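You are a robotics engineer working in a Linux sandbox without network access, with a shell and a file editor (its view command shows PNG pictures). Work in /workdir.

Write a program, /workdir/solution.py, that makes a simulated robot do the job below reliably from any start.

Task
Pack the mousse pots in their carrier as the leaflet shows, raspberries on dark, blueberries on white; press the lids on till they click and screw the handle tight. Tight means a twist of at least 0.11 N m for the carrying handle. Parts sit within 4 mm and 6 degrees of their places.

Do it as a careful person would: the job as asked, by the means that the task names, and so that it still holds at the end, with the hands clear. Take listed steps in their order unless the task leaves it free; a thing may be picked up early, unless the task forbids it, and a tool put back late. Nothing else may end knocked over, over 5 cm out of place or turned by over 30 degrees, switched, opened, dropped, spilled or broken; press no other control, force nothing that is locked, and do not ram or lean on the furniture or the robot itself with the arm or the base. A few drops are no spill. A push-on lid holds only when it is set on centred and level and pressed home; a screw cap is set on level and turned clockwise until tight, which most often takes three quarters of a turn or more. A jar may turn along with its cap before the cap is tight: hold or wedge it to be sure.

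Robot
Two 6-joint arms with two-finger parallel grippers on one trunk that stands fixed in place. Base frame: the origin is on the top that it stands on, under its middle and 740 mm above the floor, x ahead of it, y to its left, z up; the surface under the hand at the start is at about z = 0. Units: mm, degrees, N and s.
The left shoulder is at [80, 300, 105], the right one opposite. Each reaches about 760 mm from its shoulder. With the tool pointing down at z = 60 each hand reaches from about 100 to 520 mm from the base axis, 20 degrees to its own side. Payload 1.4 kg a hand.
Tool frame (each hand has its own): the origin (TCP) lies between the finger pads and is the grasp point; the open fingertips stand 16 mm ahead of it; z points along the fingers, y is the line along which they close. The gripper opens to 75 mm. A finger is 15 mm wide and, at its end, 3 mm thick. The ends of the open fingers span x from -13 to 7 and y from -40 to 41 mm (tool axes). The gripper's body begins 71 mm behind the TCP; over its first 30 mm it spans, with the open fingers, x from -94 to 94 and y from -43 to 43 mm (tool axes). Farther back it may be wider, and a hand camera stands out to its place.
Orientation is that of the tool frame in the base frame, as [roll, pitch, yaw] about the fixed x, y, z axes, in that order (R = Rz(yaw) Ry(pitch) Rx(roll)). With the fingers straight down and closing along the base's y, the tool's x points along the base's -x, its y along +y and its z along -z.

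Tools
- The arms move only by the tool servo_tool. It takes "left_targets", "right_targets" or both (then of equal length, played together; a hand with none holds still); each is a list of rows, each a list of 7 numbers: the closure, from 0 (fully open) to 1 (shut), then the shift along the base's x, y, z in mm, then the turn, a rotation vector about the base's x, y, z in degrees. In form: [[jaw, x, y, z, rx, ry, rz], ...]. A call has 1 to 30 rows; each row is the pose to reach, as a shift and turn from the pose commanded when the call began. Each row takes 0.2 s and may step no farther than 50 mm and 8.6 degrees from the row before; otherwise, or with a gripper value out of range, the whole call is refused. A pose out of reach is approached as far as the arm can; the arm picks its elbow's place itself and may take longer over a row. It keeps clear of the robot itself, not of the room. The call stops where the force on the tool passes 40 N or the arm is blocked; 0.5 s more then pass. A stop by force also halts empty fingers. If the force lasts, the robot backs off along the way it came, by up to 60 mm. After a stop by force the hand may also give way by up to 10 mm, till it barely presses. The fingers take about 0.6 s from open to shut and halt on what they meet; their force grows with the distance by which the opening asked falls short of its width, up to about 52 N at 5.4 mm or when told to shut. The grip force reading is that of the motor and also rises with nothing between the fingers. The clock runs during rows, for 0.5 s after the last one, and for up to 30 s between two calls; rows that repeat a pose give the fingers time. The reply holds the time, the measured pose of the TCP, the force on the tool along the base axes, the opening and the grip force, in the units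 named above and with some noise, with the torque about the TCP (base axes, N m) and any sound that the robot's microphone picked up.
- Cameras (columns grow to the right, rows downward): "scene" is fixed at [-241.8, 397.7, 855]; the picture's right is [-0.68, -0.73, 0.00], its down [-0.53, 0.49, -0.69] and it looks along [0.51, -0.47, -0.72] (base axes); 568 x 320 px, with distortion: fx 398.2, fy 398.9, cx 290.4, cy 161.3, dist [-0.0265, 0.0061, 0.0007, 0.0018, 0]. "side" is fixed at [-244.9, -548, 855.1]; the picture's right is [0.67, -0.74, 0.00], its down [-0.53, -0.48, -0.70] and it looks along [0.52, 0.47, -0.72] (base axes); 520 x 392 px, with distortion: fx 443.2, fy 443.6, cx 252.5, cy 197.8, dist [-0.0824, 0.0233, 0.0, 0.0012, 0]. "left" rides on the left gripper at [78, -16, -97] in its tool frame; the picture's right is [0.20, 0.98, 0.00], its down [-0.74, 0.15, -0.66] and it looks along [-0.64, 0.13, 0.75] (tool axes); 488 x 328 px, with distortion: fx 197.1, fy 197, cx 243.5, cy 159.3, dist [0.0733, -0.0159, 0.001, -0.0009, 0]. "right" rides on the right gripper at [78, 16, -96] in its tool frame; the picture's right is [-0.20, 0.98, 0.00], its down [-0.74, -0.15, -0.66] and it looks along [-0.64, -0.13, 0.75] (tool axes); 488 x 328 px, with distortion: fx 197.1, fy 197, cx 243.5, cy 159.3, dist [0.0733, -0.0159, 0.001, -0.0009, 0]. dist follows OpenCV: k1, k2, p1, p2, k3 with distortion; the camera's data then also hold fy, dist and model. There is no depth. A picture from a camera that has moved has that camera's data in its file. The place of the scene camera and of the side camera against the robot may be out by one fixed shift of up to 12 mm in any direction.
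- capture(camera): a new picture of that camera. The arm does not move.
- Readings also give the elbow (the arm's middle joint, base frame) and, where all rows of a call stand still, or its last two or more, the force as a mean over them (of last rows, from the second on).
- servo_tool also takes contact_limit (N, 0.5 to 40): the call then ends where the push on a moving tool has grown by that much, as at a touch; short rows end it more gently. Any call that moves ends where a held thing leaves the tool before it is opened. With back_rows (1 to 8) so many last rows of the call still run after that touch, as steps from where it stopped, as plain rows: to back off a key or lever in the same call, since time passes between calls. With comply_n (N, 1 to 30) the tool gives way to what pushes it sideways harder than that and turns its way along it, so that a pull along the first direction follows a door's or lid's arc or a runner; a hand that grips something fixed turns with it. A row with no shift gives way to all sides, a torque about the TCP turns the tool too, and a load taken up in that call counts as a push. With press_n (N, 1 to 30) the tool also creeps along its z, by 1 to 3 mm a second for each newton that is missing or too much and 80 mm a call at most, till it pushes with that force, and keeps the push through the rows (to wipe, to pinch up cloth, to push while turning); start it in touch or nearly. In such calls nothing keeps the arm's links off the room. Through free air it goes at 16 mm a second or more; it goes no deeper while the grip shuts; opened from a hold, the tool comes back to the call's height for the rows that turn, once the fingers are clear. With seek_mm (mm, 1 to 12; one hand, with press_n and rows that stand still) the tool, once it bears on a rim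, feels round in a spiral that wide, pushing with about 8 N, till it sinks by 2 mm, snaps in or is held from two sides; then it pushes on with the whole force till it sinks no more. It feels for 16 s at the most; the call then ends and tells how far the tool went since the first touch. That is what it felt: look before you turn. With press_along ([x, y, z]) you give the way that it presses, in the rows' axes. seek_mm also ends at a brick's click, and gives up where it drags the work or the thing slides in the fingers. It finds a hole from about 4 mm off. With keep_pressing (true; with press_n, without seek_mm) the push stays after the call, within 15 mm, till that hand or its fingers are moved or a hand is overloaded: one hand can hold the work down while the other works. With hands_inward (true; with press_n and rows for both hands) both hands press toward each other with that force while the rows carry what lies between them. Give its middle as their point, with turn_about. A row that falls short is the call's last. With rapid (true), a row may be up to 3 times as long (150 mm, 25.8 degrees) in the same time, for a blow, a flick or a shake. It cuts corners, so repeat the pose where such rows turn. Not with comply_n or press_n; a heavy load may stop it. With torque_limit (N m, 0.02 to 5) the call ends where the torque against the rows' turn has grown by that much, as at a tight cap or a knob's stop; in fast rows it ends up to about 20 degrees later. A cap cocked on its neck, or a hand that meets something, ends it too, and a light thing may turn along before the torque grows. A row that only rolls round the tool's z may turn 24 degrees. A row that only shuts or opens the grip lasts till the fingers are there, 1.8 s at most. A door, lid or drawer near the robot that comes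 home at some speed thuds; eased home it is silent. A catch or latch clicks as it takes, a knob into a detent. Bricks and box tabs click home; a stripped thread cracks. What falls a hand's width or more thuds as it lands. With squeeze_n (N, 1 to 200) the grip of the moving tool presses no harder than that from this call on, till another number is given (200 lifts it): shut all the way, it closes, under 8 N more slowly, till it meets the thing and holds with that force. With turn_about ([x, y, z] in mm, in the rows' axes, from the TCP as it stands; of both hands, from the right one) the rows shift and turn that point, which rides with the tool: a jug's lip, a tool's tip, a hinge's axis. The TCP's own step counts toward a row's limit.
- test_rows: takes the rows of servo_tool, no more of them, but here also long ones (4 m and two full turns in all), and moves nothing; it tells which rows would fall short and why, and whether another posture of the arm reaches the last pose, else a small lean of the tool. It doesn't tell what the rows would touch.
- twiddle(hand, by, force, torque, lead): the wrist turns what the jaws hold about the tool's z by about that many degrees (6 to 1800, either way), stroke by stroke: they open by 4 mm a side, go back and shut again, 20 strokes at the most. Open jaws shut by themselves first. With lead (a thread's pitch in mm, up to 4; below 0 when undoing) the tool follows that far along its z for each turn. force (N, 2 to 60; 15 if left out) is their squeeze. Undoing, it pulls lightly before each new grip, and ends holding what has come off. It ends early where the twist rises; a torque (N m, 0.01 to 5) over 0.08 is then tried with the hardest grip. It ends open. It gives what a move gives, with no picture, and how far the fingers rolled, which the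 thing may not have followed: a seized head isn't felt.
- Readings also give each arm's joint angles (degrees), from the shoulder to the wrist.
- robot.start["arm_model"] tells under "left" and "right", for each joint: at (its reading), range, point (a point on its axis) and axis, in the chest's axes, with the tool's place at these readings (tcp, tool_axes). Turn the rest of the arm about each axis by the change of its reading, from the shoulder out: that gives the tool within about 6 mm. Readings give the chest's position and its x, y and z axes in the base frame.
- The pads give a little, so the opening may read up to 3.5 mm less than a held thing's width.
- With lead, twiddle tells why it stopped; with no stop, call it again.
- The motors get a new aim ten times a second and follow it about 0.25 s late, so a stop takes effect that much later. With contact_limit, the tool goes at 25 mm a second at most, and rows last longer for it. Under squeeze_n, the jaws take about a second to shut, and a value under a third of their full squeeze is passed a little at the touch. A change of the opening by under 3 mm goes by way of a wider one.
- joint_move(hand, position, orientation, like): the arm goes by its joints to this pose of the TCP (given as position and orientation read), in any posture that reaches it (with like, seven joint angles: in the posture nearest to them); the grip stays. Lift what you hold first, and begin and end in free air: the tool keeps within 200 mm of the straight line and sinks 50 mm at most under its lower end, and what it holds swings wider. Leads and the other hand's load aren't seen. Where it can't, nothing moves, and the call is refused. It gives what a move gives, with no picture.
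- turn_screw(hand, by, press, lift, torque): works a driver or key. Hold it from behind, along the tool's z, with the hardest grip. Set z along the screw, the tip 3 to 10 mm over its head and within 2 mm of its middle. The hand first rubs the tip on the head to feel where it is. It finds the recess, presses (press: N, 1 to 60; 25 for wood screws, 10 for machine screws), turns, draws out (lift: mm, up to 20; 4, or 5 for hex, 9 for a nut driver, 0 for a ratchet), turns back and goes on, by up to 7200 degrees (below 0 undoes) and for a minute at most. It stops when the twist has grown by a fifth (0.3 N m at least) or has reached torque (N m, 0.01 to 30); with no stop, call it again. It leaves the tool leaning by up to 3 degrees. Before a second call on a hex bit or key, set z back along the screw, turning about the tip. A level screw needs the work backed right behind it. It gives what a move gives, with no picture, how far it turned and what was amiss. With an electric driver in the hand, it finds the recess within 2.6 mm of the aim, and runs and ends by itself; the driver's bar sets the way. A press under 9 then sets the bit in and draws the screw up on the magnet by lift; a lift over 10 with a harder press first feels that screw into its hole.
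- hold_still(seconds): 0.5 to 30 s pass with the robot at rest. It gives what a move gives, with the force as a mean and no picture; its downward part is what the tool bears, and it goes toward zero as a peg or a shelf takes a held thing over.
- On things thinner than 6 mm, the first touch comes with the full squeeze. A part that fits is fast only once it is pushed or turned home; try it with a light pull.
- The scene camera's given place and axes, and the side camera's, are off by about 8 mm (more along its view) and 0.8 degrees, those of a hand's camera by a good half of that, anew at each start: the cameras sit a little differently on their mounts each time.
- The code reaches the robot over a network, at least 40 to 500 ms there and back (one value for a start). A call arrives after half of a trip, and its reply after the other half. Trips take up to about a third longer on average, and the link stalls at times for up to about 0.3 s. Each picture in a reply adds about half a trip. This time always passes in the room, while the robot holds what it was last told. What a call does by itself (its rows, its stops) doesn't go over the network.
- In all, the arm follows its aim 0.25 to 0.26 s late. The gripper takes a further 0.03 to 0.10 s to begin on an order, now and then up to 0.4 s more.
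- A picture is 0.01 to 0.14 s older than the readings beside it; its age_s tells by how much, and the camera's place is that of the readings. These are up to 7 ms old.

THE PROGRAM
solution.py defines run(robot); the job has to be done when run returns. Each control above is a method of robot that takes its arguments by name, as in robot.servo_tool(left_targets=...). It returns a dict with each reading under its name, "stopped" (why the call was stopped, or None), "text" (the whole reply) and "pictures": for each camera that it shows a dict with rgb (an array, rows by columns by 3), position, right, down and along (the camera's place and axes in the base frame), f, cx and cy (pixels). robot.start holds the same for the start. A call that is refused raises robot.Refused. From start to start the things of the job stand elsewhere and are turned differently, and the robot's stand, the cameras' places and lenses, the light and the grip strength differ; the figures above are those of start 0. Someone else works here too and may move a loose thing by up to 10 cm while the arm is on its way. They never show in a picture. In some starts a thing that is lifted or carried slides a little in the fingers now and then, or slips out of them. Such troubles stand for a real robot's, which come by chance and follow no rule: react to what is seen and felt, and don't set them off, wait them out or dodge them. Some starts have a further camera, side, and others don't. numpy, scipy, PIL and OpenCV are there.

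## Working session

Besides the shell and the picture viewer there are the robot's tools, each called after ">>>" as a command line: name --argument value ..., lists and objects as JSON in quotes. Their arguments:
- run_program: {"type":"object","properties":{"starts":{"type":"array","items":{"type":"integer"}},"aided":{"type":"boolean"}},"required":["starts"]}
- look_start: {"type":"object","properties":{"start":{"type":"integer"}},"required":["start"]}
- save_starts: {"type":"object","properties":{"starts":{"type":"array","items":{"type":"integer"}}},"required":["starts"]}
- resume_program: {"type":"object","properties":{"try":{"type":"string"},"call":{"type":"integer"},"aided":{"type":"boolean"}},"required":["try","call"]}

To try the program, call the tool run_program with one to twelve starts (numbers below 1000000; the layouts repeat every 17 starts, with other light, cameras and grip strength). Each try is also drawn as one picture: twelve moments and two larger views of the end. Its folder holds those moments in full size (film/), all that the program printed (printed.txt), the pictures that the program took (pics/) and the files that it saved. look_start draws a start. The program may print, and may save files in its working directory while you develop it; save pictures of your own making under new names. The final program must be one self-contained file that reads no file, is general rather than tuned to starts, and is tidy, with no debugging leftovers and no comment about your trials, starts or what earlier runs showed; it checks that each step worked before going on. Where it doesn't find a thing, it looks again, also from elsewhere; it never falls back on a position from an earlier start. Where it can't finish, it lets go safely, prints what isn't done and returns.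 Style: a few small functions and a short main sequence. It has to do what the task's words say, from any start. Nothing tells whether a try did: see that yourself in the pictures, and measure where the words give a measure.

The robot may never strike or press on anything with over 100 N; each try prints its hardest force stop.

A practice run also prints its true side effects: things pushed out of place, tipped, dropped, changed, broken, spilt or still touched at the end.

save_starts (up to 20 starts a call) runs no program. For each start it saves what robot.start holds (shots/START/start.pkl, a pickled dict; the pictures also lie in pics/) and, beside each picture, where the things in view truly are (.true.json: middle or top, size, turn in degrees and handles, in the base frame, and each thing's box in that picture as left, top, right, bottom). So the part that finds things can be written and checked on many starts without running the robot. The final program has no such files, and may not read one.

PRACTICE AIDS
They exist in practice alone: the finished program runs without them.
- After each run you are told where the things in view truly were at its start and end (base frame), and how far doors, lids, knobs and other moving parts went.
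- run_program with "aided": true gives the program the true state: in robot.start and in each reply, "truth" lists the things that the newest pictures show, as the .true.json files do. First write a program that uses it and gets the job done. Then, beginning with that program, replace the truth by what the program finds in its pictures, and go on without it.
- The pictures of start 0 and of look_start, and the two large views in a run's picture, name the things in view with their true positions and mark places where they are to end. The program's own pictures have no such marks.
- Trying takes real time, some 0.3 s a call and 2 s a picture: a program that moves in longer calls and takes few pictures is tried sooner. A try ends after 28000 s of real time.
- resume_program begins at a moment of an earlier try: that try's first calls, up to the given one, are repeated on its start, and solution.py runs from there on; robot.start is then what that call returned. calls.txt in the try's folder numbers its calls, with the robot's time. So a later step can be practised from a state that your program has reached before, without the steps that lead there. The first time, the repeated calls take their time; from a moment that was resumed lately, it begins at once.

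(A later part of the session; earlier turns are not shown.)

View /workdir/v/a.png

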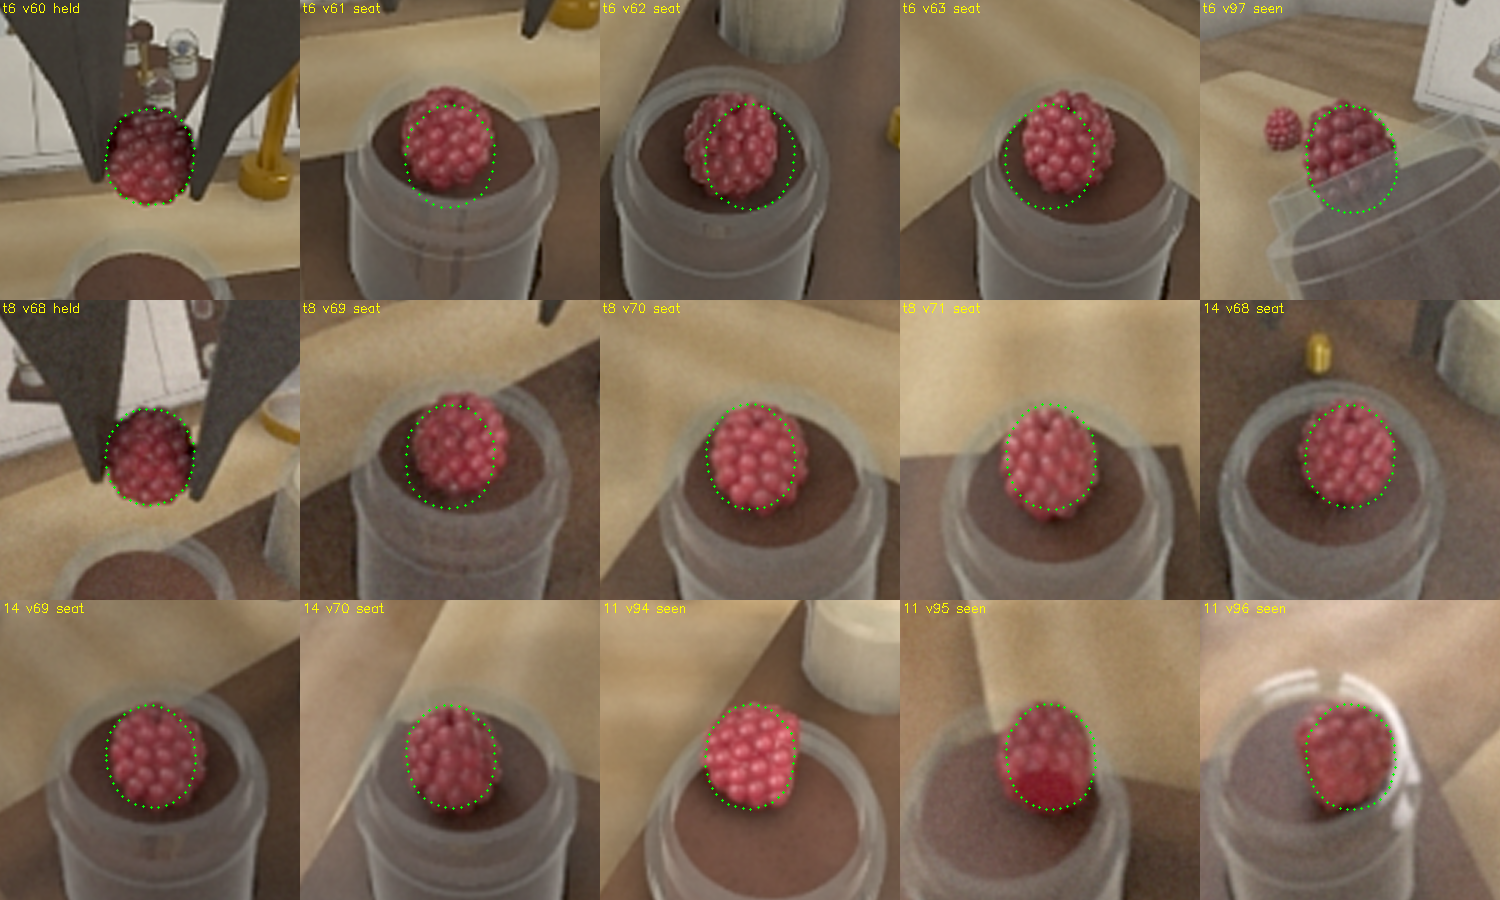

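```bash
cd /workdir && awk '/STEP \(.dark pot., \(-49/{f=1} /STEP \(.rasp/{exit} f' runs/017_start2/printed.txt | grep -v "carrier s\| seat \| off " | sed 's/left hand out of reach, approached as far as the arm can//; s/snaps 0//' | awk '!/ seen /{if(l)print l; l=""; print; next} {l=$0}' | cut -c1-140 | awk '/!/{if(p++)next; print; next} {p=0; print}' | head -58
```

```text
STEP ('dark pot', (-49, 49)) 124
  v34 seen [142.3 166.9  26. ] T88.0 s0.69 | err [1.3 2.9 0. ] T88
  mouth [[0.8  0.83 0.79 0.72]
 [0.54 0.63 0.58 0.54]]
 plan right cost 19.8 lean -60 inset 0 goal [323. -35.  25.] tip 24 n 3193 [ 87.  35.  81.  50. -25.  87.] [ 63.  35.  86.  73. -31. -62.]
  v35 hover [143.1 167.5  27.4] T88.0 s0.82 | err [2.1 3.5 1.4] T88
  #183 t305 entry [-0.6  0.   0.3  0.2 -0.  -0. ] F [0.0, -0.1, 0.0] w 74.9 
  ! #184 right hand out of reach, approached as far as the arm can: row 7 (row 7: the arm would meet the robot's body; short by 3.0 mm and 0
  #192 t313 round [-0.1 -2.2  5.8 -0.1  0.   0.2] F [-1.0, 0.0, 0.1] w 74.9 
  #192 t313 grip [-0.1 -2.2  5.8 -0.1  0.   0.2] F [-1.0, 0.0, 0.1] w 74.9 
Trying again: the fingers missed the dark pot.
  v40 seen [142.8 166.2  25.6] T88.0 s0.72 | err [ 1.8  2.2 -0.4] T88
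  mouth [[0.78 0.79 0.8  0.86]
 [0.54 0.53 0.57 0.63]]
 plan right cost 19.8 lean -60 inset 0 goal [323. -35.  25.] tip 24 n 3433 [ 87.  34.  81.  49. -25.  87.] [ 63.  35.  86.  73. -31. -62.]
  v41 hover [143.9 167.1  27. ] T88.0 s0.82 | err [2.9 3.1 1. ] T88
  #255 t403 entry [-0.  -0.3 -1.3 -0.3 -0.1  0.3] F [0.1, -0.2, 0.6] w 74.9 
  ! #256 right hand out of reach, approached as far as the arm can: row 6 (row 6: the arm would meet the robot's body; short by 4.0 mm and 0
  #264 t411 round [-0.8 -1.8  6.2 -0.1  0.2  0.1] F [0.6, -0.2, 0.6] w 74.9 
  #264 t411 grip [-0.8 -1.8  6.2 -0.1  0.2  0.1] F [0.6, -0.2, 0.6] w 74.9 
Trying again: the fingers missed the dark pot.
  v46 seen [143.  166.2  25.6] T88.0 s0.72 | err [ 2.   2.2 -0.4] T88
  mouth [[0.77 0.8  0.8  0.86]
 [0.56 0.55 0.56 0.61]]
 plan right cost 20.3 lean -55 inset 0 goal [323. -35.  25.] tip 24 n 3463 [ 89.  35.  82.  50. -30.  89.] [ 61.  32.  87.  71. -27. -65.]
  v47 hover [143.7 167.3  27.3] T88.0 s0.85 | err [2.7 3.3 1.3] T88
  #331 t504 entry [-0.2 -0.9 -0.4 -0.3 -0.1  0.1] F [0.2, -1.8, 0.2] w 74.9 
  ! #332 right hand out of reach, approached as far as the arm can: row 6 (row 6: the arm would meet the robot's body; short by 6.0 mm and 0
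  #340 t512 round [-0.5 -3.2  8.4 -0.4  0.   0.2] F [-0.3, -0.6, 0.5] w 74.9 
  #340 t512 grip [-0.5 -3.2  8.4 -0.4  0.   0.2] F [-0.3, -0.6, 0.5] w 74.9 
Trying again: the fingers missed the dark pot.
  v52 seen [143.  166.4  25.5] T88.0 s0.71 | err [ 2.   2.4 -0.5] T88
  mouth [[0.78 0.8  0.8  0.85]
 [0.55 0.5  0.59 0.62]]
 plan right cost 20.3 lean -60 inset 0 goal [323. -35.  25.] tip 24 n 3447 [ 87.  34.  81.  49. -25.  87.] [ 63.  35.  86.  73. -31. -62.]
  v53 hover [143.9 167.4  26.8] T88.0 s0.81 | err [2.9 3.4 0.8] T88
  #402 t599 entry [-0.   0.2 -0.3  0.1  0.1  0.2] F [-0.2, -1.0, -0.8] w 74.9 
  ! #403 right hand out of reach, approached as far as the arm can: row 7 (row 7: the arm would meet the robot's body; short by 5.0 mm and 0
  #411 t607 round [-0.6 -2.5  5.6 -0.3  0.2 -0. ] F [0.0, -0.6, 0.0] w 74.9 
  #411 t607 grip [-0.6 -2.5  5.6 -0.3  0.2 -0. ] F [0.0, -0.6, 0.0] w 74.9 
Trying again: the fingers missed the dark pot.
  v58 seen [142.9 166.5  25.5] T88.0 s0.70 | err [ 1.9  2.5 -0.5] T88
  mouth [[0.77 0.8  0.8  0.81]
 [0.56 0.63 0.58 0.61]]
 plan right cost 20.5 lean -65 inset 0 goal [322. -12.  25.] tip 24 n 3429 [ 85.  34.  81.  50. -20.  85.] [ 67.  36.  87.  69. -37. -68.]
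  v59 hover [144.1 167.4  26.5] T88.0 s0.80 | err [3.1 3.4 0.5] T88
  #473 t695 entry [ 0.   0.1  0.9  0.2 -0.1 -0. ] F [-0.8, -0.8, 0.6] w 74.9 
  #479 t702 round [ 0.1  2.   2.4  0.4 -0.  -0.2] F [0.8, 0.7, 0.7] w 74.9 
  #480 t705 grip [ 0.6  1.1  2.2  0.2 -0.  -0.1] F [-0.1, 0.4, -0.1] w 52.2 
  v60 gripped [144.  168.8  26.7] T88.0 s0.80 | err [2.  3.8 0.7] T88
  #492 t724 entry [ 0.1 -0.  -1.5 -0.2 -0.  -0. ] F [1.3, 0.6, -0.6] w 52.2 
  #493 t725 set [ 0.1 -0.9 -0.4  0.2 -0.1 -0.1] F [-0.1, 1.5, -0.6] w 52.2 
  v61 seen [321.4  -9.3  43.9] T0.0 s0.82 | err [ 2.4  1.7 -0.1] T0
 plan right cost 0.6 lean 20 inset 0 goal [ 277. -279.   23.] tip 0 n 5 [ 48.  17.  99.  42.   7. -15.] [  5. -22. 135.  45.   0.   5.]
  v62 hover [319.7  -7.8  43.5] T0.0 s0.75 | err [ 0.7  3.2 -0.5] T0
  #505 t741 entry [ 0.4 -0.3 -0.9 -0.2 -0.1  0.2] F [-1.1, -1.0, 0.6] w 74.9 
  #511 t748 round [-0.9 -0.7  0.4 -0.1  0.2 -0.3] F [-0.2, -0.8, -0.5] w 74.9 
  #512 t751 grip [-0.4 -1.1  0.8 -0.3  0.1 -0.4] F [0.4, -0.7, 0.2] w 51.5 
```

```bash
cd /workdir && cat > lg <<'E'
#!/bin/sh
# lg RUN FROM_STEP_INDEX TO : condensed log of steps
f=runs/$1/log.txt; [ -f $f ] || f=runs/$1/printed.txt
awk -v a=$2 -v b=${3:-$2} '/^STEP/{n++} n>=a && n<=b' $f | grep -v "${HIDE:-carrier s\| entry \| round }" | sed 's/ hand out of reach, approached as far as the arm can//; s/snaps 0//; s/  */ /g' | awk '!/ seen | seat /{if(l)print l; l=""; print; next} {l=$0}' | awk '/!/{if(p++>1)next; print; next} {p=0; print}' | cut -c1-${W:-150}
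E
chmod +x lg; ./lg 017_start8 4; ./lg 017_start9 3 4
```

```text
STEP ('white pot', (-49, -49)) 268
 v54 seen [217.9 241.4 43.7] T0.0 s0.62 | err [-1.1 0.4 -0.3] T0
 plan left cost 1.8 lean 30 inset 0 goal [ 383. -139. 23.] tip 0 n 15 [-26. -43. 148. 48. 12. -29.] [-52. 45. 56. 49. -9. 9.]
 v55 hover [219.5 240.7 43.7] T0.0 s0.56 | err [ 0.5 -0.3 -0.3] T0
 #289 t460 grip [-0. -0.6 -1.1 0. 0.2 -0.1] F [0.1, -0.4, -0.2] w 51.4 
 v56 gripped [219.5 240. 43.6] T0.0 s0.56 | err [ 0.5 -1. -0.4] T0
 v58 held 0.28 [ 0.5 0.1 1. 0. -0.3 -0. ] [ 378.8 -140.5 99.3] T0.3 s0.56 | err [-0.2 -1.5 0.3] T0
 #308 t483 down [ 0.6 -0.2 1.2 -0.5 -0.5 0.1] F [1.5, -1.4, -0.1] w 51.4 
 v59 seat [ 381.8 -140. 52.1] T0.0 s0.50 | err [ 0.8 -1. 0.1] T0
 off 1.3
STEP ('white pot', (49, 49)) 160
 v42 seen [130.4 190. 25.8] T88.0 s0.77 | err [ 0.4 -2. -0.2] T88
 ! #190 left: row 13 (row 13: the arm would meet the robot's body; short by 1.0 mm and 3.0 degrees)
 v43 seen [130. 189.9 26. ] T88.0 s0.73 | err [ 0. -2.1 0. ] T88
 mouth [[0.85 0.9 0.74 0.75]
 [0.56 0.6 0.5 0.46]]
 plan left cost 24.4 lean -85 inset 0 goal [295. 187. 39.] tip 88 n 1095 [-53. -16. 142. 64. 5. -54.] [-24. 0. 124. 55. -2. -3.]
 v44 hover [129.1 191.6 26. ] T88.0 s0.76 | err [-0.9 -0.4 0. ] T88
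 ! #225 left: row 4 (row 4: the arm would meet the robot's body; short by 3.0 mm and 0.0 degrees)
 ! #226 left: row 1 (row 1: the arm would meet the robot's body; short by 4.0 mm and 0.0 degrees)
 #233 t377 grip [-0.2 -1.2 14.5 0.5 0.3 -0.2] F [0.2, -0.6, -0.1] w 75.0 
Trying again: the fingers missed the white pot.
 v48 seen [130.5 190.1 25.9] T88.0 s0.77 | err [ 0.5 -1.9 -0.1] T88
 ! #266 left: row 14 (row 14: the arm would meet the robot's body; short by 1.0 mm and 3.0 degrees)
 v49 seen [130.1 189.9 26.1] T88.0 s0.73 | err [ 0.1 -2.1 0.1] T88
 mouth [[0.84 0.9 0.74 0.75]
 [0.56 0.59 0.51 0.48]]
 plan left cost 22.6 lean -80 inset 0 goal [295. 269. 25.] tip 24 n 957 [-58. -19. 143. 63. 9. -58.] [-38. 25. 120. 73. 45. 48.]
 v50 hover [129.4 191.1 26.2] T88.0 s0.73 | err [-0.6 -0.9 0.2] T88
 ! #281 left: row 9 (row 9: the arm would meet the robot's body; short by 3.0 mm and 0.0 degrees)
 ! #282 left: row 1 (row 1: the arm would meet the robot's body; short by 6.0 mm and 1.0 degrees)
 #289 t469 grip [ 0.7 0.2 2.1 0.2 -0. 0. ] F [-0.6, -0.5, 0.2] w 52.5 
 v51 gripped [129.4 191.6 26.3] T88.0 s0.73 | err [-1.6 -0.4 0.3] T88
 #298 t487 set [ 0.3 0.4 0.7 0.2 -0.1 -0.3] F [0.3, -1.1, 1.8] w 52.3 
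 v52 seen [295.2 264.9 44.2] T0.0 s0.65 | err [ 0.2 -0.1 0.2] T0
 plan left cost 0.4 lean 15 inset 0 goal [355. 53. 23.] tip 0 n 3 [ -7. -8. 126. 49. -2. 3.] [-38. 23. 90. 55. -2. 3.]
 v53 hover [294.6 264.5 44.5] T0.0 s0.65 | err [-0.4 -0.5 0.5] T0
 #314 t512 grip [-0.2 0.1 -0.7 0.1 0. 0.3] F [0.0, 0.6, 0.6] w 51.4 
 v54 gripped [294.6 264.6 44.5] T0.0 s0.65 | err [-0.4 -0.4 0.5] T0
 v56 held 0.31 [-0.2 -0. 1.8 -0. 0.7 -0. ] [354.9 52.5 92.9] T0.8 s0.65 | err [-0.1 -1.5 -0.1] T1
 #328 t529 down [ 6.3 -3.2 4.2 -1.5 -2.2 0.2] F [0.9, -1.8, -1.5] w 51.4 
 v57 held 0.29 [-0.3 -0.4 1.3 -0. 3.7 0. ] [349.9 56.1 94.1] T0.3 s0.65 | err [ 1.9 -1.9 -0.9] T7
 #336 t538 down [ 8.1 -5.8 10.2 -1.8 -2.2 0.1] F [-1.4, 0.0, -1.6] w 51.4 
 v58 held 0.30 [-0.9 -0. -2.7 -0. 5. -0. ] [352.7 54.1 97.8] T0.3 s0.65 | err [ 5.7 -5.9 -1.2] T22
 #343 t546 down [ 8.8 -5.9 5.1 -1.8 -2.2 0.1] F [0.8, 0.0, -0.3] w 51.4 
 v59 held 0.29 [-0.8 -0.1 -3.1 -0. 4.7 -0. ] [355.4 51.2 96.8] T0.1 s0.65 | err [ 5.4 -5.8 -1.2] T22
 #350 t554 down [ 7.3 -5.8 4.7 -1.4 -2.1 -0.1] F [-1.7, 0.8, -1.6] w 51.4 
 v60 held 0.31 [-0.8 -0. -2.6 -0. 3.9 -0. ] [356.4 49.6 98.2] T0.2 s0.65 | err [ 5.4 -5.4 -1.8] T22
 #357 t562 down [ 8.5 -5.4 6.2 -1.7 -2.2 -0. ] F [-0.8, 0.1, -2.7] w 51.4 
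Trying again: the white pot doesn't go into its place.
 #364 t573 set [-0.3 0.5 4.5 -0.1 -0.2 -0. ] F [-0.5, -0.6, 6.1] w 51.4 
 v62 seen [273.6 267.9 44.1] T0.0 s0.72 | err [-0.4 -1.1 0.1] T0
 plan left cost 0.5 lean 15 inset 0 goal [355. 51. 23.] tip 0 n 5 [ -7. -13. 131. 50. -2. 3.] [-39. 23. 89. 55. -3. 3.]
 v63 hover [273.9 268.5 44.8] T0.0 s0.62 | err [-0.1 -0.5 0.8] T0
 #385 t602 grip [-0.5 0.1 -1.3 0.2 0.1 -0. ] F [-0.1, 0.6, 1.5] w 51.4 
 v64 gripped [273.9 268.5 44.8] T0.0 s0.62 | err [-0.1 -0.5 0.8] T0
 v66 held 0.28 [ 0. 0.8 0.9 0.1 -0.4 -0. ] [353.9 53. 94.3] T0.4 s0.62 | err [-0.1 -2. 0.3] T2
 #402 t622 down [ 2.8 -2.6 2.1 -0.7 -0.8 -0.1] F [0.0, -0.1, -0.7] w 51.0 
 v67 seat [354.2 54.3 52.7] T0.0 s0.50 | err [ 0.2 -0.7 0.7] T0
 off 4.7
STEP ('white pot', (-49, -49)) 406
 v68 seen [372.7 394.1 44.1] T0.0 s0.66 | err [0.7 1.1 0.1] T0
 plan left cost 0.4 lean 15 inset 0 goal [257. -45. 23.] tip 0 n 6 [ 17. 11. 107. 49. -2. 0.] [-59. 25. 87. 55. -2. 0.]
 v69 hover [371.9 393.5 44.9] T0.0 s0.69 | err [-0.1 0.5 0.9] T0
 #421 t646 grip [ 0.2 -0.1 -0.1 -0.2 0.1 0. ] F [0.3, -0.5, -0.4] w 51.4 
 v70 gripped [371.9 393.4 44.9] T0.0 s0.69 | err [-0.1 1.4 0.9] T0
 v72 held 0.51 [-0.5 0.7 3.7 0. 3. -0. ] [255.3 -43.4 99.9] T3.3 s0.69 | err [ 0.3 -1.4 2.9] T1
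 #435 t666 down [ 0.5 0.3 3.2 -0.5 -0.4 0.1] F [0.7, 0.6, 2.9] w 51.4 
 v73 seat [258.5 -46.3 52.3] T0.0 s0.45 | err [ 0.5 -1.3 0.3] T0
 off 2.3
```

```bash
cd /workdir && wc -l n/*.py && cat mk
```

```text
  105 n/a_geo.py
  185 n/b_vis.py
  220 n/c_arm.py
  233 n/f_see.py
   79 n/g_cal.py
   98 n/h_plan.py
  274 n/i_do.py
   40 n/x_aid.py
 1234 total
#!/bin/sh
cat n/[a-w]_*.py n/x_aid.py ${1:+n/exp/$1.py} | grep -v "print('cal'" | sed "s/print('calib', x.round(1), /print('calib', [len(s) for s in sights.values()], /" > solution.py
python3 -c "exec(open('solution.py').read())"
```

```bash
cd /workdir && cat n/a_geo.py n/b_vis.py
```

```text
"""Packs the mousse pots, berries and lids into their carrier and screws its handle on.

Poses are 4x4 matrices in mm, angles are in degrees.  A thing's frame lies in the middle
of its foot with z along its axis; the carrier's lies in the middle of its top.
"""
import heapq
import math
from collections import namedtuple
from itertools import product

import cv2
import numpy as np
from numpy.linalg import inv, norm
from scipy.linalg import block_diag
from scipy.optimize import least_squares
from scipy.spatial.transform import Rotation

# ---------------------------------------------------------------- geometry

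SIDE = {"left": 1, "right": -1}
LIMITS = np.array([[-148, 148], [-88, 118], [26, 175], [-88, 88], [-88, 88], [-118, 118]])
LINKS = np.array([264, 252.2, 74])
ELBOW_CRANK = 13.77
WRIST_TO_TCP = (44, 0, 166.4)
DOWN = np.diag([-1.0, 1, -1, 1])


def shift(x=0, y=0, z=0):
    T = np.eye(4)
    T[:3, 3] = x, y, z
    return T


def turn(x=0, y=0, z=0):
    T = np.eye(4)
    T[:3, :3] = cv2.Rodrigues(np.radians([x, y, z]))[0]
    return T


def from_vector(v):
    return shift(*v[:3]) @ turn(*v[3:])


def to_vector(T):
    return np.r_[T[:3, 3], Rotation.from_matrix(T[:3, :3]).as_rotvec(degrees=True)]


def apply(T, points):
    return np.asarray(points, float) @ T[:3, :3].T + T[:3, 3]


def tilt(T):
    return math.degrees(math.acos(np.clip(T[2, 2], -1, 1)))


def heading(v):
    return math.degrees(math.atan2(v[1], v[0]))


def tool(point, yaw, lean=0):
    """Tool at the point with its fingers down, swung by lean toward the heading yaw."""
    return shift(*point) @ turn(z=yaw) @ turn(y=-lean) @ DOWN


def shoulder(hand):
    return np.array([60, 300 * SIDE[hand], 105.0])


def link_angles(q):
    return np.radians([q[1], q[1] + q[2] - ELBOW_CRANK, q[1] + q[2] + q[3]])


def forward(hand, q):
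    a = link_angles(q)
    wrist = shift(*shoulder(hand)) @ turn(z=q[0]) @ shift(20 + LINKS @ np.sin(a), 0, LINKS @ np.cos(a))
    return wrist @ turn(y=sum(q[1:4])) @ turn(x=-q[4]) @ turn(z=q[5]) @ shift(*WRIST_TO_TCP)


def inverse(hand, T):
    """Joint angles for a tool pose; the elbow is past its limit where the arm is too short."""
    w = T[:3, 3] - T[:3, :3] @ WRIST_TO_TCP - shoulder(hand)
    A = turn(z=-heading(w)) @ T
    pitch = math.atan2(A[0, 2], A[2, 2]) % (2 * math.pi)
    upper, fore, last = LINKS
    r, h = math.hypot(w[0], w[1]) - 20 - last * math.sin(pitch), w[2] - last * math.cos(pitch)
    c = min(max((r * r + h * h - upper**2 - fore**2) / (2 * upper * fore), -1), 1)
    q2 = math.atan2(r, h) - math.atan2(fore * math.sqrt(1 - c * c), upper + fore * c)
    q3 = math.acos(c) + math.radians(ELBOW_CRANK)
    q5, q6 = math.asin(min(max(A[1, 2], -1), 1)), math.atan2(A[1, 0], A[1, 1])
    return np.degrees([math.atan2(w[1], w[0]), q2, q3, pitch - q2 - q3, q5, q6])


def margin(q):
    """Degrees left to the nearest joint limit."""
    return min((q - LIMITS[:, 0]).min(), (LIMITS[:, 1] - q).min())


def between(stops, n):
    return np.vstack([np.linspace(a, b, n + 1)[1:] for a, b in zip(stops, stops[1:])])


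def ease(n):
    return (1 - np.cos(np.pi * np.arange(1, n + 1) / n)) / 2


# ---------------------------------------------------------------- shapes
# A shape is a list of convex parts: their points, and how R, G and B change from outside to inside.

DARK = (-0.33, -0.33, -0.33)
MAPLE = (0, 0.7, 0)
GOLD = (0.35, -0.1, -0.35)
RIM = (-0.25, 0.4, -1.2)
GLASS = (-0.9, 0, 1.35)
DOME = (-0.25, -0.1, 0.95)
BROWN = (-0.05, -0.65, 0)
CREAM = (0.65, 0.65, 0)
RED = (0.35, -0.42, -0.17)
BLUE = (-0.28, -0.15, 0.22)

BOARD_TOP, CARRIER_TOP = 15, 39
RING = 48
WELLS = [(49, 49), (-49, -49), (49, -49), (-49, 49)]


def lathe(*rings, centre=(0, 0)):
    a = np.linspace(0, 2 * np.pi, RING, endpoint=False)
    return np.vstack([np.c_[r * np.cos(a), r * np.sin(a), 0 * a] + (*centre, z) for r, z in rings])


def pot(mousse, mouth):
    return [(lathe((24.6, 0), (26.5, 50), (23.5, 58)), GLASS), (lathe((21.9, 5), (22.5, 44), (21, 50)), mousse), mouth]


SHAPES = {
    "board": [(np.array(list(product((-160.0, 160), (-370, 370), [0]))), MAPLE)],
    "carrier": [(np.array(list(product((-88.0, 88), (-88, 88), (-24, 0)))), DARK)]
    + [(lathe((25.8, 0), centre=well), DARK) for well in WELLS],
    "dark pot": pot(BROWN, (lathe((19.3, 55.3)), (0.45, -0.85, -0.15))),
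    "white pot": pot(CREAM, (lathe((21, 50)), (1.2, 0.4, -0.4))),
    "raspberry": [(lathe((7.6, 0), (9.6, 3), (10.3, 7), (10, 12), (7.2, 17), (2, 20)), RED)],
    "blueberry": [(lathe((4, 0), (8.3, 3), (10.1, 8), (9, 13), (3, 16.7)), BLUE)],
    "lid": [(lathe((27.6, 0), (25.6, 8)), RIM), (lathe((25.9, 8), (26.5, 20), (22.2, 27), (18.4, 32)), DOME)],
    "handle": [(lathe((12.6, 0), (12.6, 14.4)), GOLD), (lathe((5, 14), (5, 88)), GOLD),
               (lathe((13.6, 88.4), (17.6, 93), (17.6, 108.6), (10, 114)), BROWN)],
}
FINGER = np.array([(5.4, 0.1, 13.9), (6.4, 2.5, 14.7), (6.5, 7.6, -13.5), (6.5, 22.4, -49), (6.6, 21.5, -63.6),
                   (-6.3, 0, 13.4), (-39.5, 1.1, -26.9)])


def fingers(width):
    return [((FINGER[part] + (0, width / 2, 0)) * (1, side, 1), DARK)
            for side in (1, -1) for part in ([0, 1, 2, 5, 6], [2, 3, 4, 6])]


# ---------------------------------------------------------------- pictures

def camera_pose(picture):
    T = shift(*picture["position"])
    T[:3, :3] = Rotation.from_matrix(np.c_[picture["right"], picture["down"], picture["along"]]).as_matrix()
    return T


class View:
    """A picture with the pose of its camera; `free` is 0 where the hand hides the scene."""

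    def __init__(self, picture, pose):
        self.picture, self.pose = picture, pose
        self.rgb = cv2.GaussianBlur(np.asarray(picture["rgb"], np.float32) / 255, (0, 0), 0.7)
        self.free = np.ones(self.rgb.shape[:2], np.uint8)

    def flat(self, points):
        seen = (points - self.pose[:3, 3]) @ self.pose[:3, :3]
        return seen[..., :2] / np.maximum(seen[..., 2:], 5)

    def pixels(self, points):
        lens, flat = self.picture, self.flat(points)
        k1, k2, p1, p2, _ = lens["dist"]
        x, y = flat[..., 0], flat[..., 1]
        r = np.minimum(x * x + y * y, 3)
        k = 1 + k1 * r + k2 * r * r
        u = x * k + 2 * p1 * x * y + p2 * (r + 2 * x * x)
        v = y * k + 2 * p2 * x * y + p1 * (r + 2 * y * y)
        return np.stack([u * lens["f"] + lens["cx"], v * lens["fy"] + lens["cy"]], -1)

    def quality(self, points):
        """From 1 for points seen from straight above to 0 for hidden ones."""
        back = self.pose[:3, 3] - np.array(points, ndmin=3)
        free = sample(self.free, self.pixels(np.array(points, ndmin=3)), cv2.INTER_NEAREST, cv2.BORDER_CONSTANT)
        return free * (back[..., 2] / norm(back, axis=-1)) ** 2

    def hues(self, points):
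        """Redness, yellowness and brightness at points, as logarithms."""
        r, g, b = np.moveaxis(np.log(sample(cv2.GaussianBlur(self.rgb, (0, 0), 1.2), self.pixels(points)) + 0.02), -1, 0)
        return np.stack([r - g, g - b, g], -1)

    def outline(self, points, step=2.5):
        """Evenly spaced points on the outline of a convex part, with their pixels and outward normals."""
        flat = self.flat(points) * self.picture["f"]
        ring = cv2.convexHull(flat.astype(np.float32), returnPoints=False)[:, 0]
        ring = np.r_[ring, ring[0]]
        run = np.r_[0, np.cumsum(np.minimum(norm(np.diff(flat[ring], axis=0), axis=1), 600))]
        at = np.arange(step / 2, run[-1], step)
        k = np.searchsorted(run, at) - 1
        side = points[ring[k + 1]] - points[ring[k]]
        spots = points[ring[k]] + side * ((at - run[k]) / (run[k + 1] - run[k]))[:, None]
        pixels = self.pixels(spots)
        normals = (self.pixels(spots + 0.001 * side) - pixels)[:, ::-1] * (1, -1)
        return spots, pixels, normals / (norm(normals, axis=1, keepdims=True) + 1e-12)

    def hide(self, shape, T):
        for points, _ in shape:
            ring = [self.outline(apply(T, points))[1].round().astype(np.int32)]
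            cv2.fillPoly(self.free, ring, 0)
            cv2.polylines(self.free, ring, True, 0, 8)

    def faces(self, points):
        """A single ring shows only from above."""
        if len(points) != RING:
            return True
        up, back = np.cross(points[1] - points[0], points[2] - points[1]), self.pose[:3, 3] - points.mean(0)
        return up @ back > 0.3 * norm(up) * norm(back)

    def contours(self, shape, T):
        """The visible outline points of a shape: places, pixels, normals and colour changes."""
        shape = [part for part in shape if part is shape[0] or self.faces(apply(T, part[0]))]
        parts = [self.outline(apply(T, points)) for points, _ in shape]
        colours = np.repeat([colour for _, colour in shape], [len(part[0]) for part in parts], axis=0)
        spots, pixels, normals = map(np.concatenate, zip(*parts))
        seen = sample(self.free, pixels[None], cv2.INTER_NEAREST, cv2.BORDER_CONSTANT)[0] > 0
        return spots[seen], pixels[seen], normals[seen], colours[seen]

    def edges(self, shape, T, reach):
        """For each outline point: the nearest edge's offset and strength, the contrast here, and how T moves it."""
        spots, pixels, normals, colours = self.contours(shape, T)
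        if not len(spots):
            return np.zeros((0, 9))
        across = np.arange(-reach - 1.5, reach + 1.6, 0.5)
        lines = pixels[:, None] + across[:, None] * normals[:, None]
        tone = sum(sample(self.rgb, lines + a * normals[:, None, ::-1] * (-1, 1)) for a in (-1, 0, 1)) / 3
        step = ((tone[:, :-4] - tone[:, 4:]) / (tone.mean(1, keepdims=True) + 0.02) * colours[:, None]).sum(-1)
        before, here, after, across = step[:, :-2], step[:, 1:-1], step[:, 2:], across[3:-3]
        peaks = np.where((here >= before) & (here >= after), np.maximum(here, 0), 0)
        best = np.arange(len(spots)), (peaks * np.exp(-0.5 * (across / reach) ** 2)).argmax(1)
        fine = np.clip((before - after)[best] / ((before - 2 * here + after)[best] - 1e-9), -1, 1) / 4
        slope = ((self.pixels(spots[:, None] + 0.01 * T[:3, :3].T) - pixels[:, None]) * normals[:, None]).sum(-1) * 100
        swing = np.radians(np.cross(apply(inv(T), spots), slope))
        return np.c_[across[best[1]] + fine, peaks[best], here[:, 2 * reach], slope, swing]


def sample(image, pixels, how=cv2.INTER_LINEAR, border=cv2.BORDER_REPLICATE):
    return cv2.remap(image, np.clip(pixels, -99, 9999).astype(np.float32), None, how, borderMode=border)


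def fit(views, shape, guess, spread, axes=None, reaches=(10, 6, 3, 2, 2)):
    """Moves a shape onto edges, by about `spread` along and round the axes, each view being off by a mm or so.

    Gives its pose and a score up to 1.
    """
    axes = shift(*apply(guess, shape[0][0].mean(0))) if axes is None else axes
    shape = [(apply(inv(axes) @ guess, points), colour) for points, colour in shape]
    prior = np.diag(1 / np.square(np.r_[spread, np.ones(3 * len(views))]))
    T, slack = axes, np.zeros((len(views), 3))
    for reach in reaches:
        edges = [view.edges(shape, T @ shift(*d), reach) for view, d in zip(views, slack)]
        if sum(map(len, edges)) < 8:
            return guess, 0
        off, strength, contrast = np.vstack(edges).T[:3]
        J = np.c_[np.vstack(edges)[:, 3:], block_diag(*(e[:, 3:6] for e in edges))]
        worth = np.concatenate([np.full(len(e), 50 / (len(e) + 50)) for e in edges])
        move, moved = np.zeros(len(prior)), np.r_[to_vector(inv(axes) @ T), slack.ravel()]
        for scale in np.geomspace(reach, max(0.7, reach / 5), 5):
            weight = worth * (np.minimum(strength / 0.12, 1) / (1 + ((off - J @ move) / scale) ** 2)) ** 2
            move = np.linalg.solve(J.T @ (J * weight[:, None]) + prior, J.T @ (weight * off) - prior @ moved)
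        T, slack = T @ from_vector(move[:6]), slack + move[6:].reshape(-1, 3)
    return T @ shift(*slack.mean(0)) @ inv(axes) @ guess, np.tanh(contrast / 0.12).mean()


def slide(view, shape, guess, reach):
    """Coarse search: swings a shape about the camera, by up to reach pixels, to where it meets the most edges."""
    spots, _, normals, colours = view.contours(shape, guess)
    if not len(spots):
        return guess
    slopes = np.gradient(cv2.GaussianBlur(np.log(view.rgb + 0.02), (0, 0), 1.5), axis=(1, 0))
    angles = np.degrees(np.arange(-reach, reach + 1, 2) / view.picture["f"])
    swings = [view.pose @ turn(a, b) @ inv(view.pose) for a in angles for b in angles]
    pixels = np.stack([view.pixels(apply(T, spots)) for T in swings])
    step = -sum((sample(slope, pixels) * colours).sum(-1) * normals[:, k] for k, slope in enumerate(slopes))
    return swings[np.clip(step, -0.01, 0.06).sum(1).argmax()] @ guess
```

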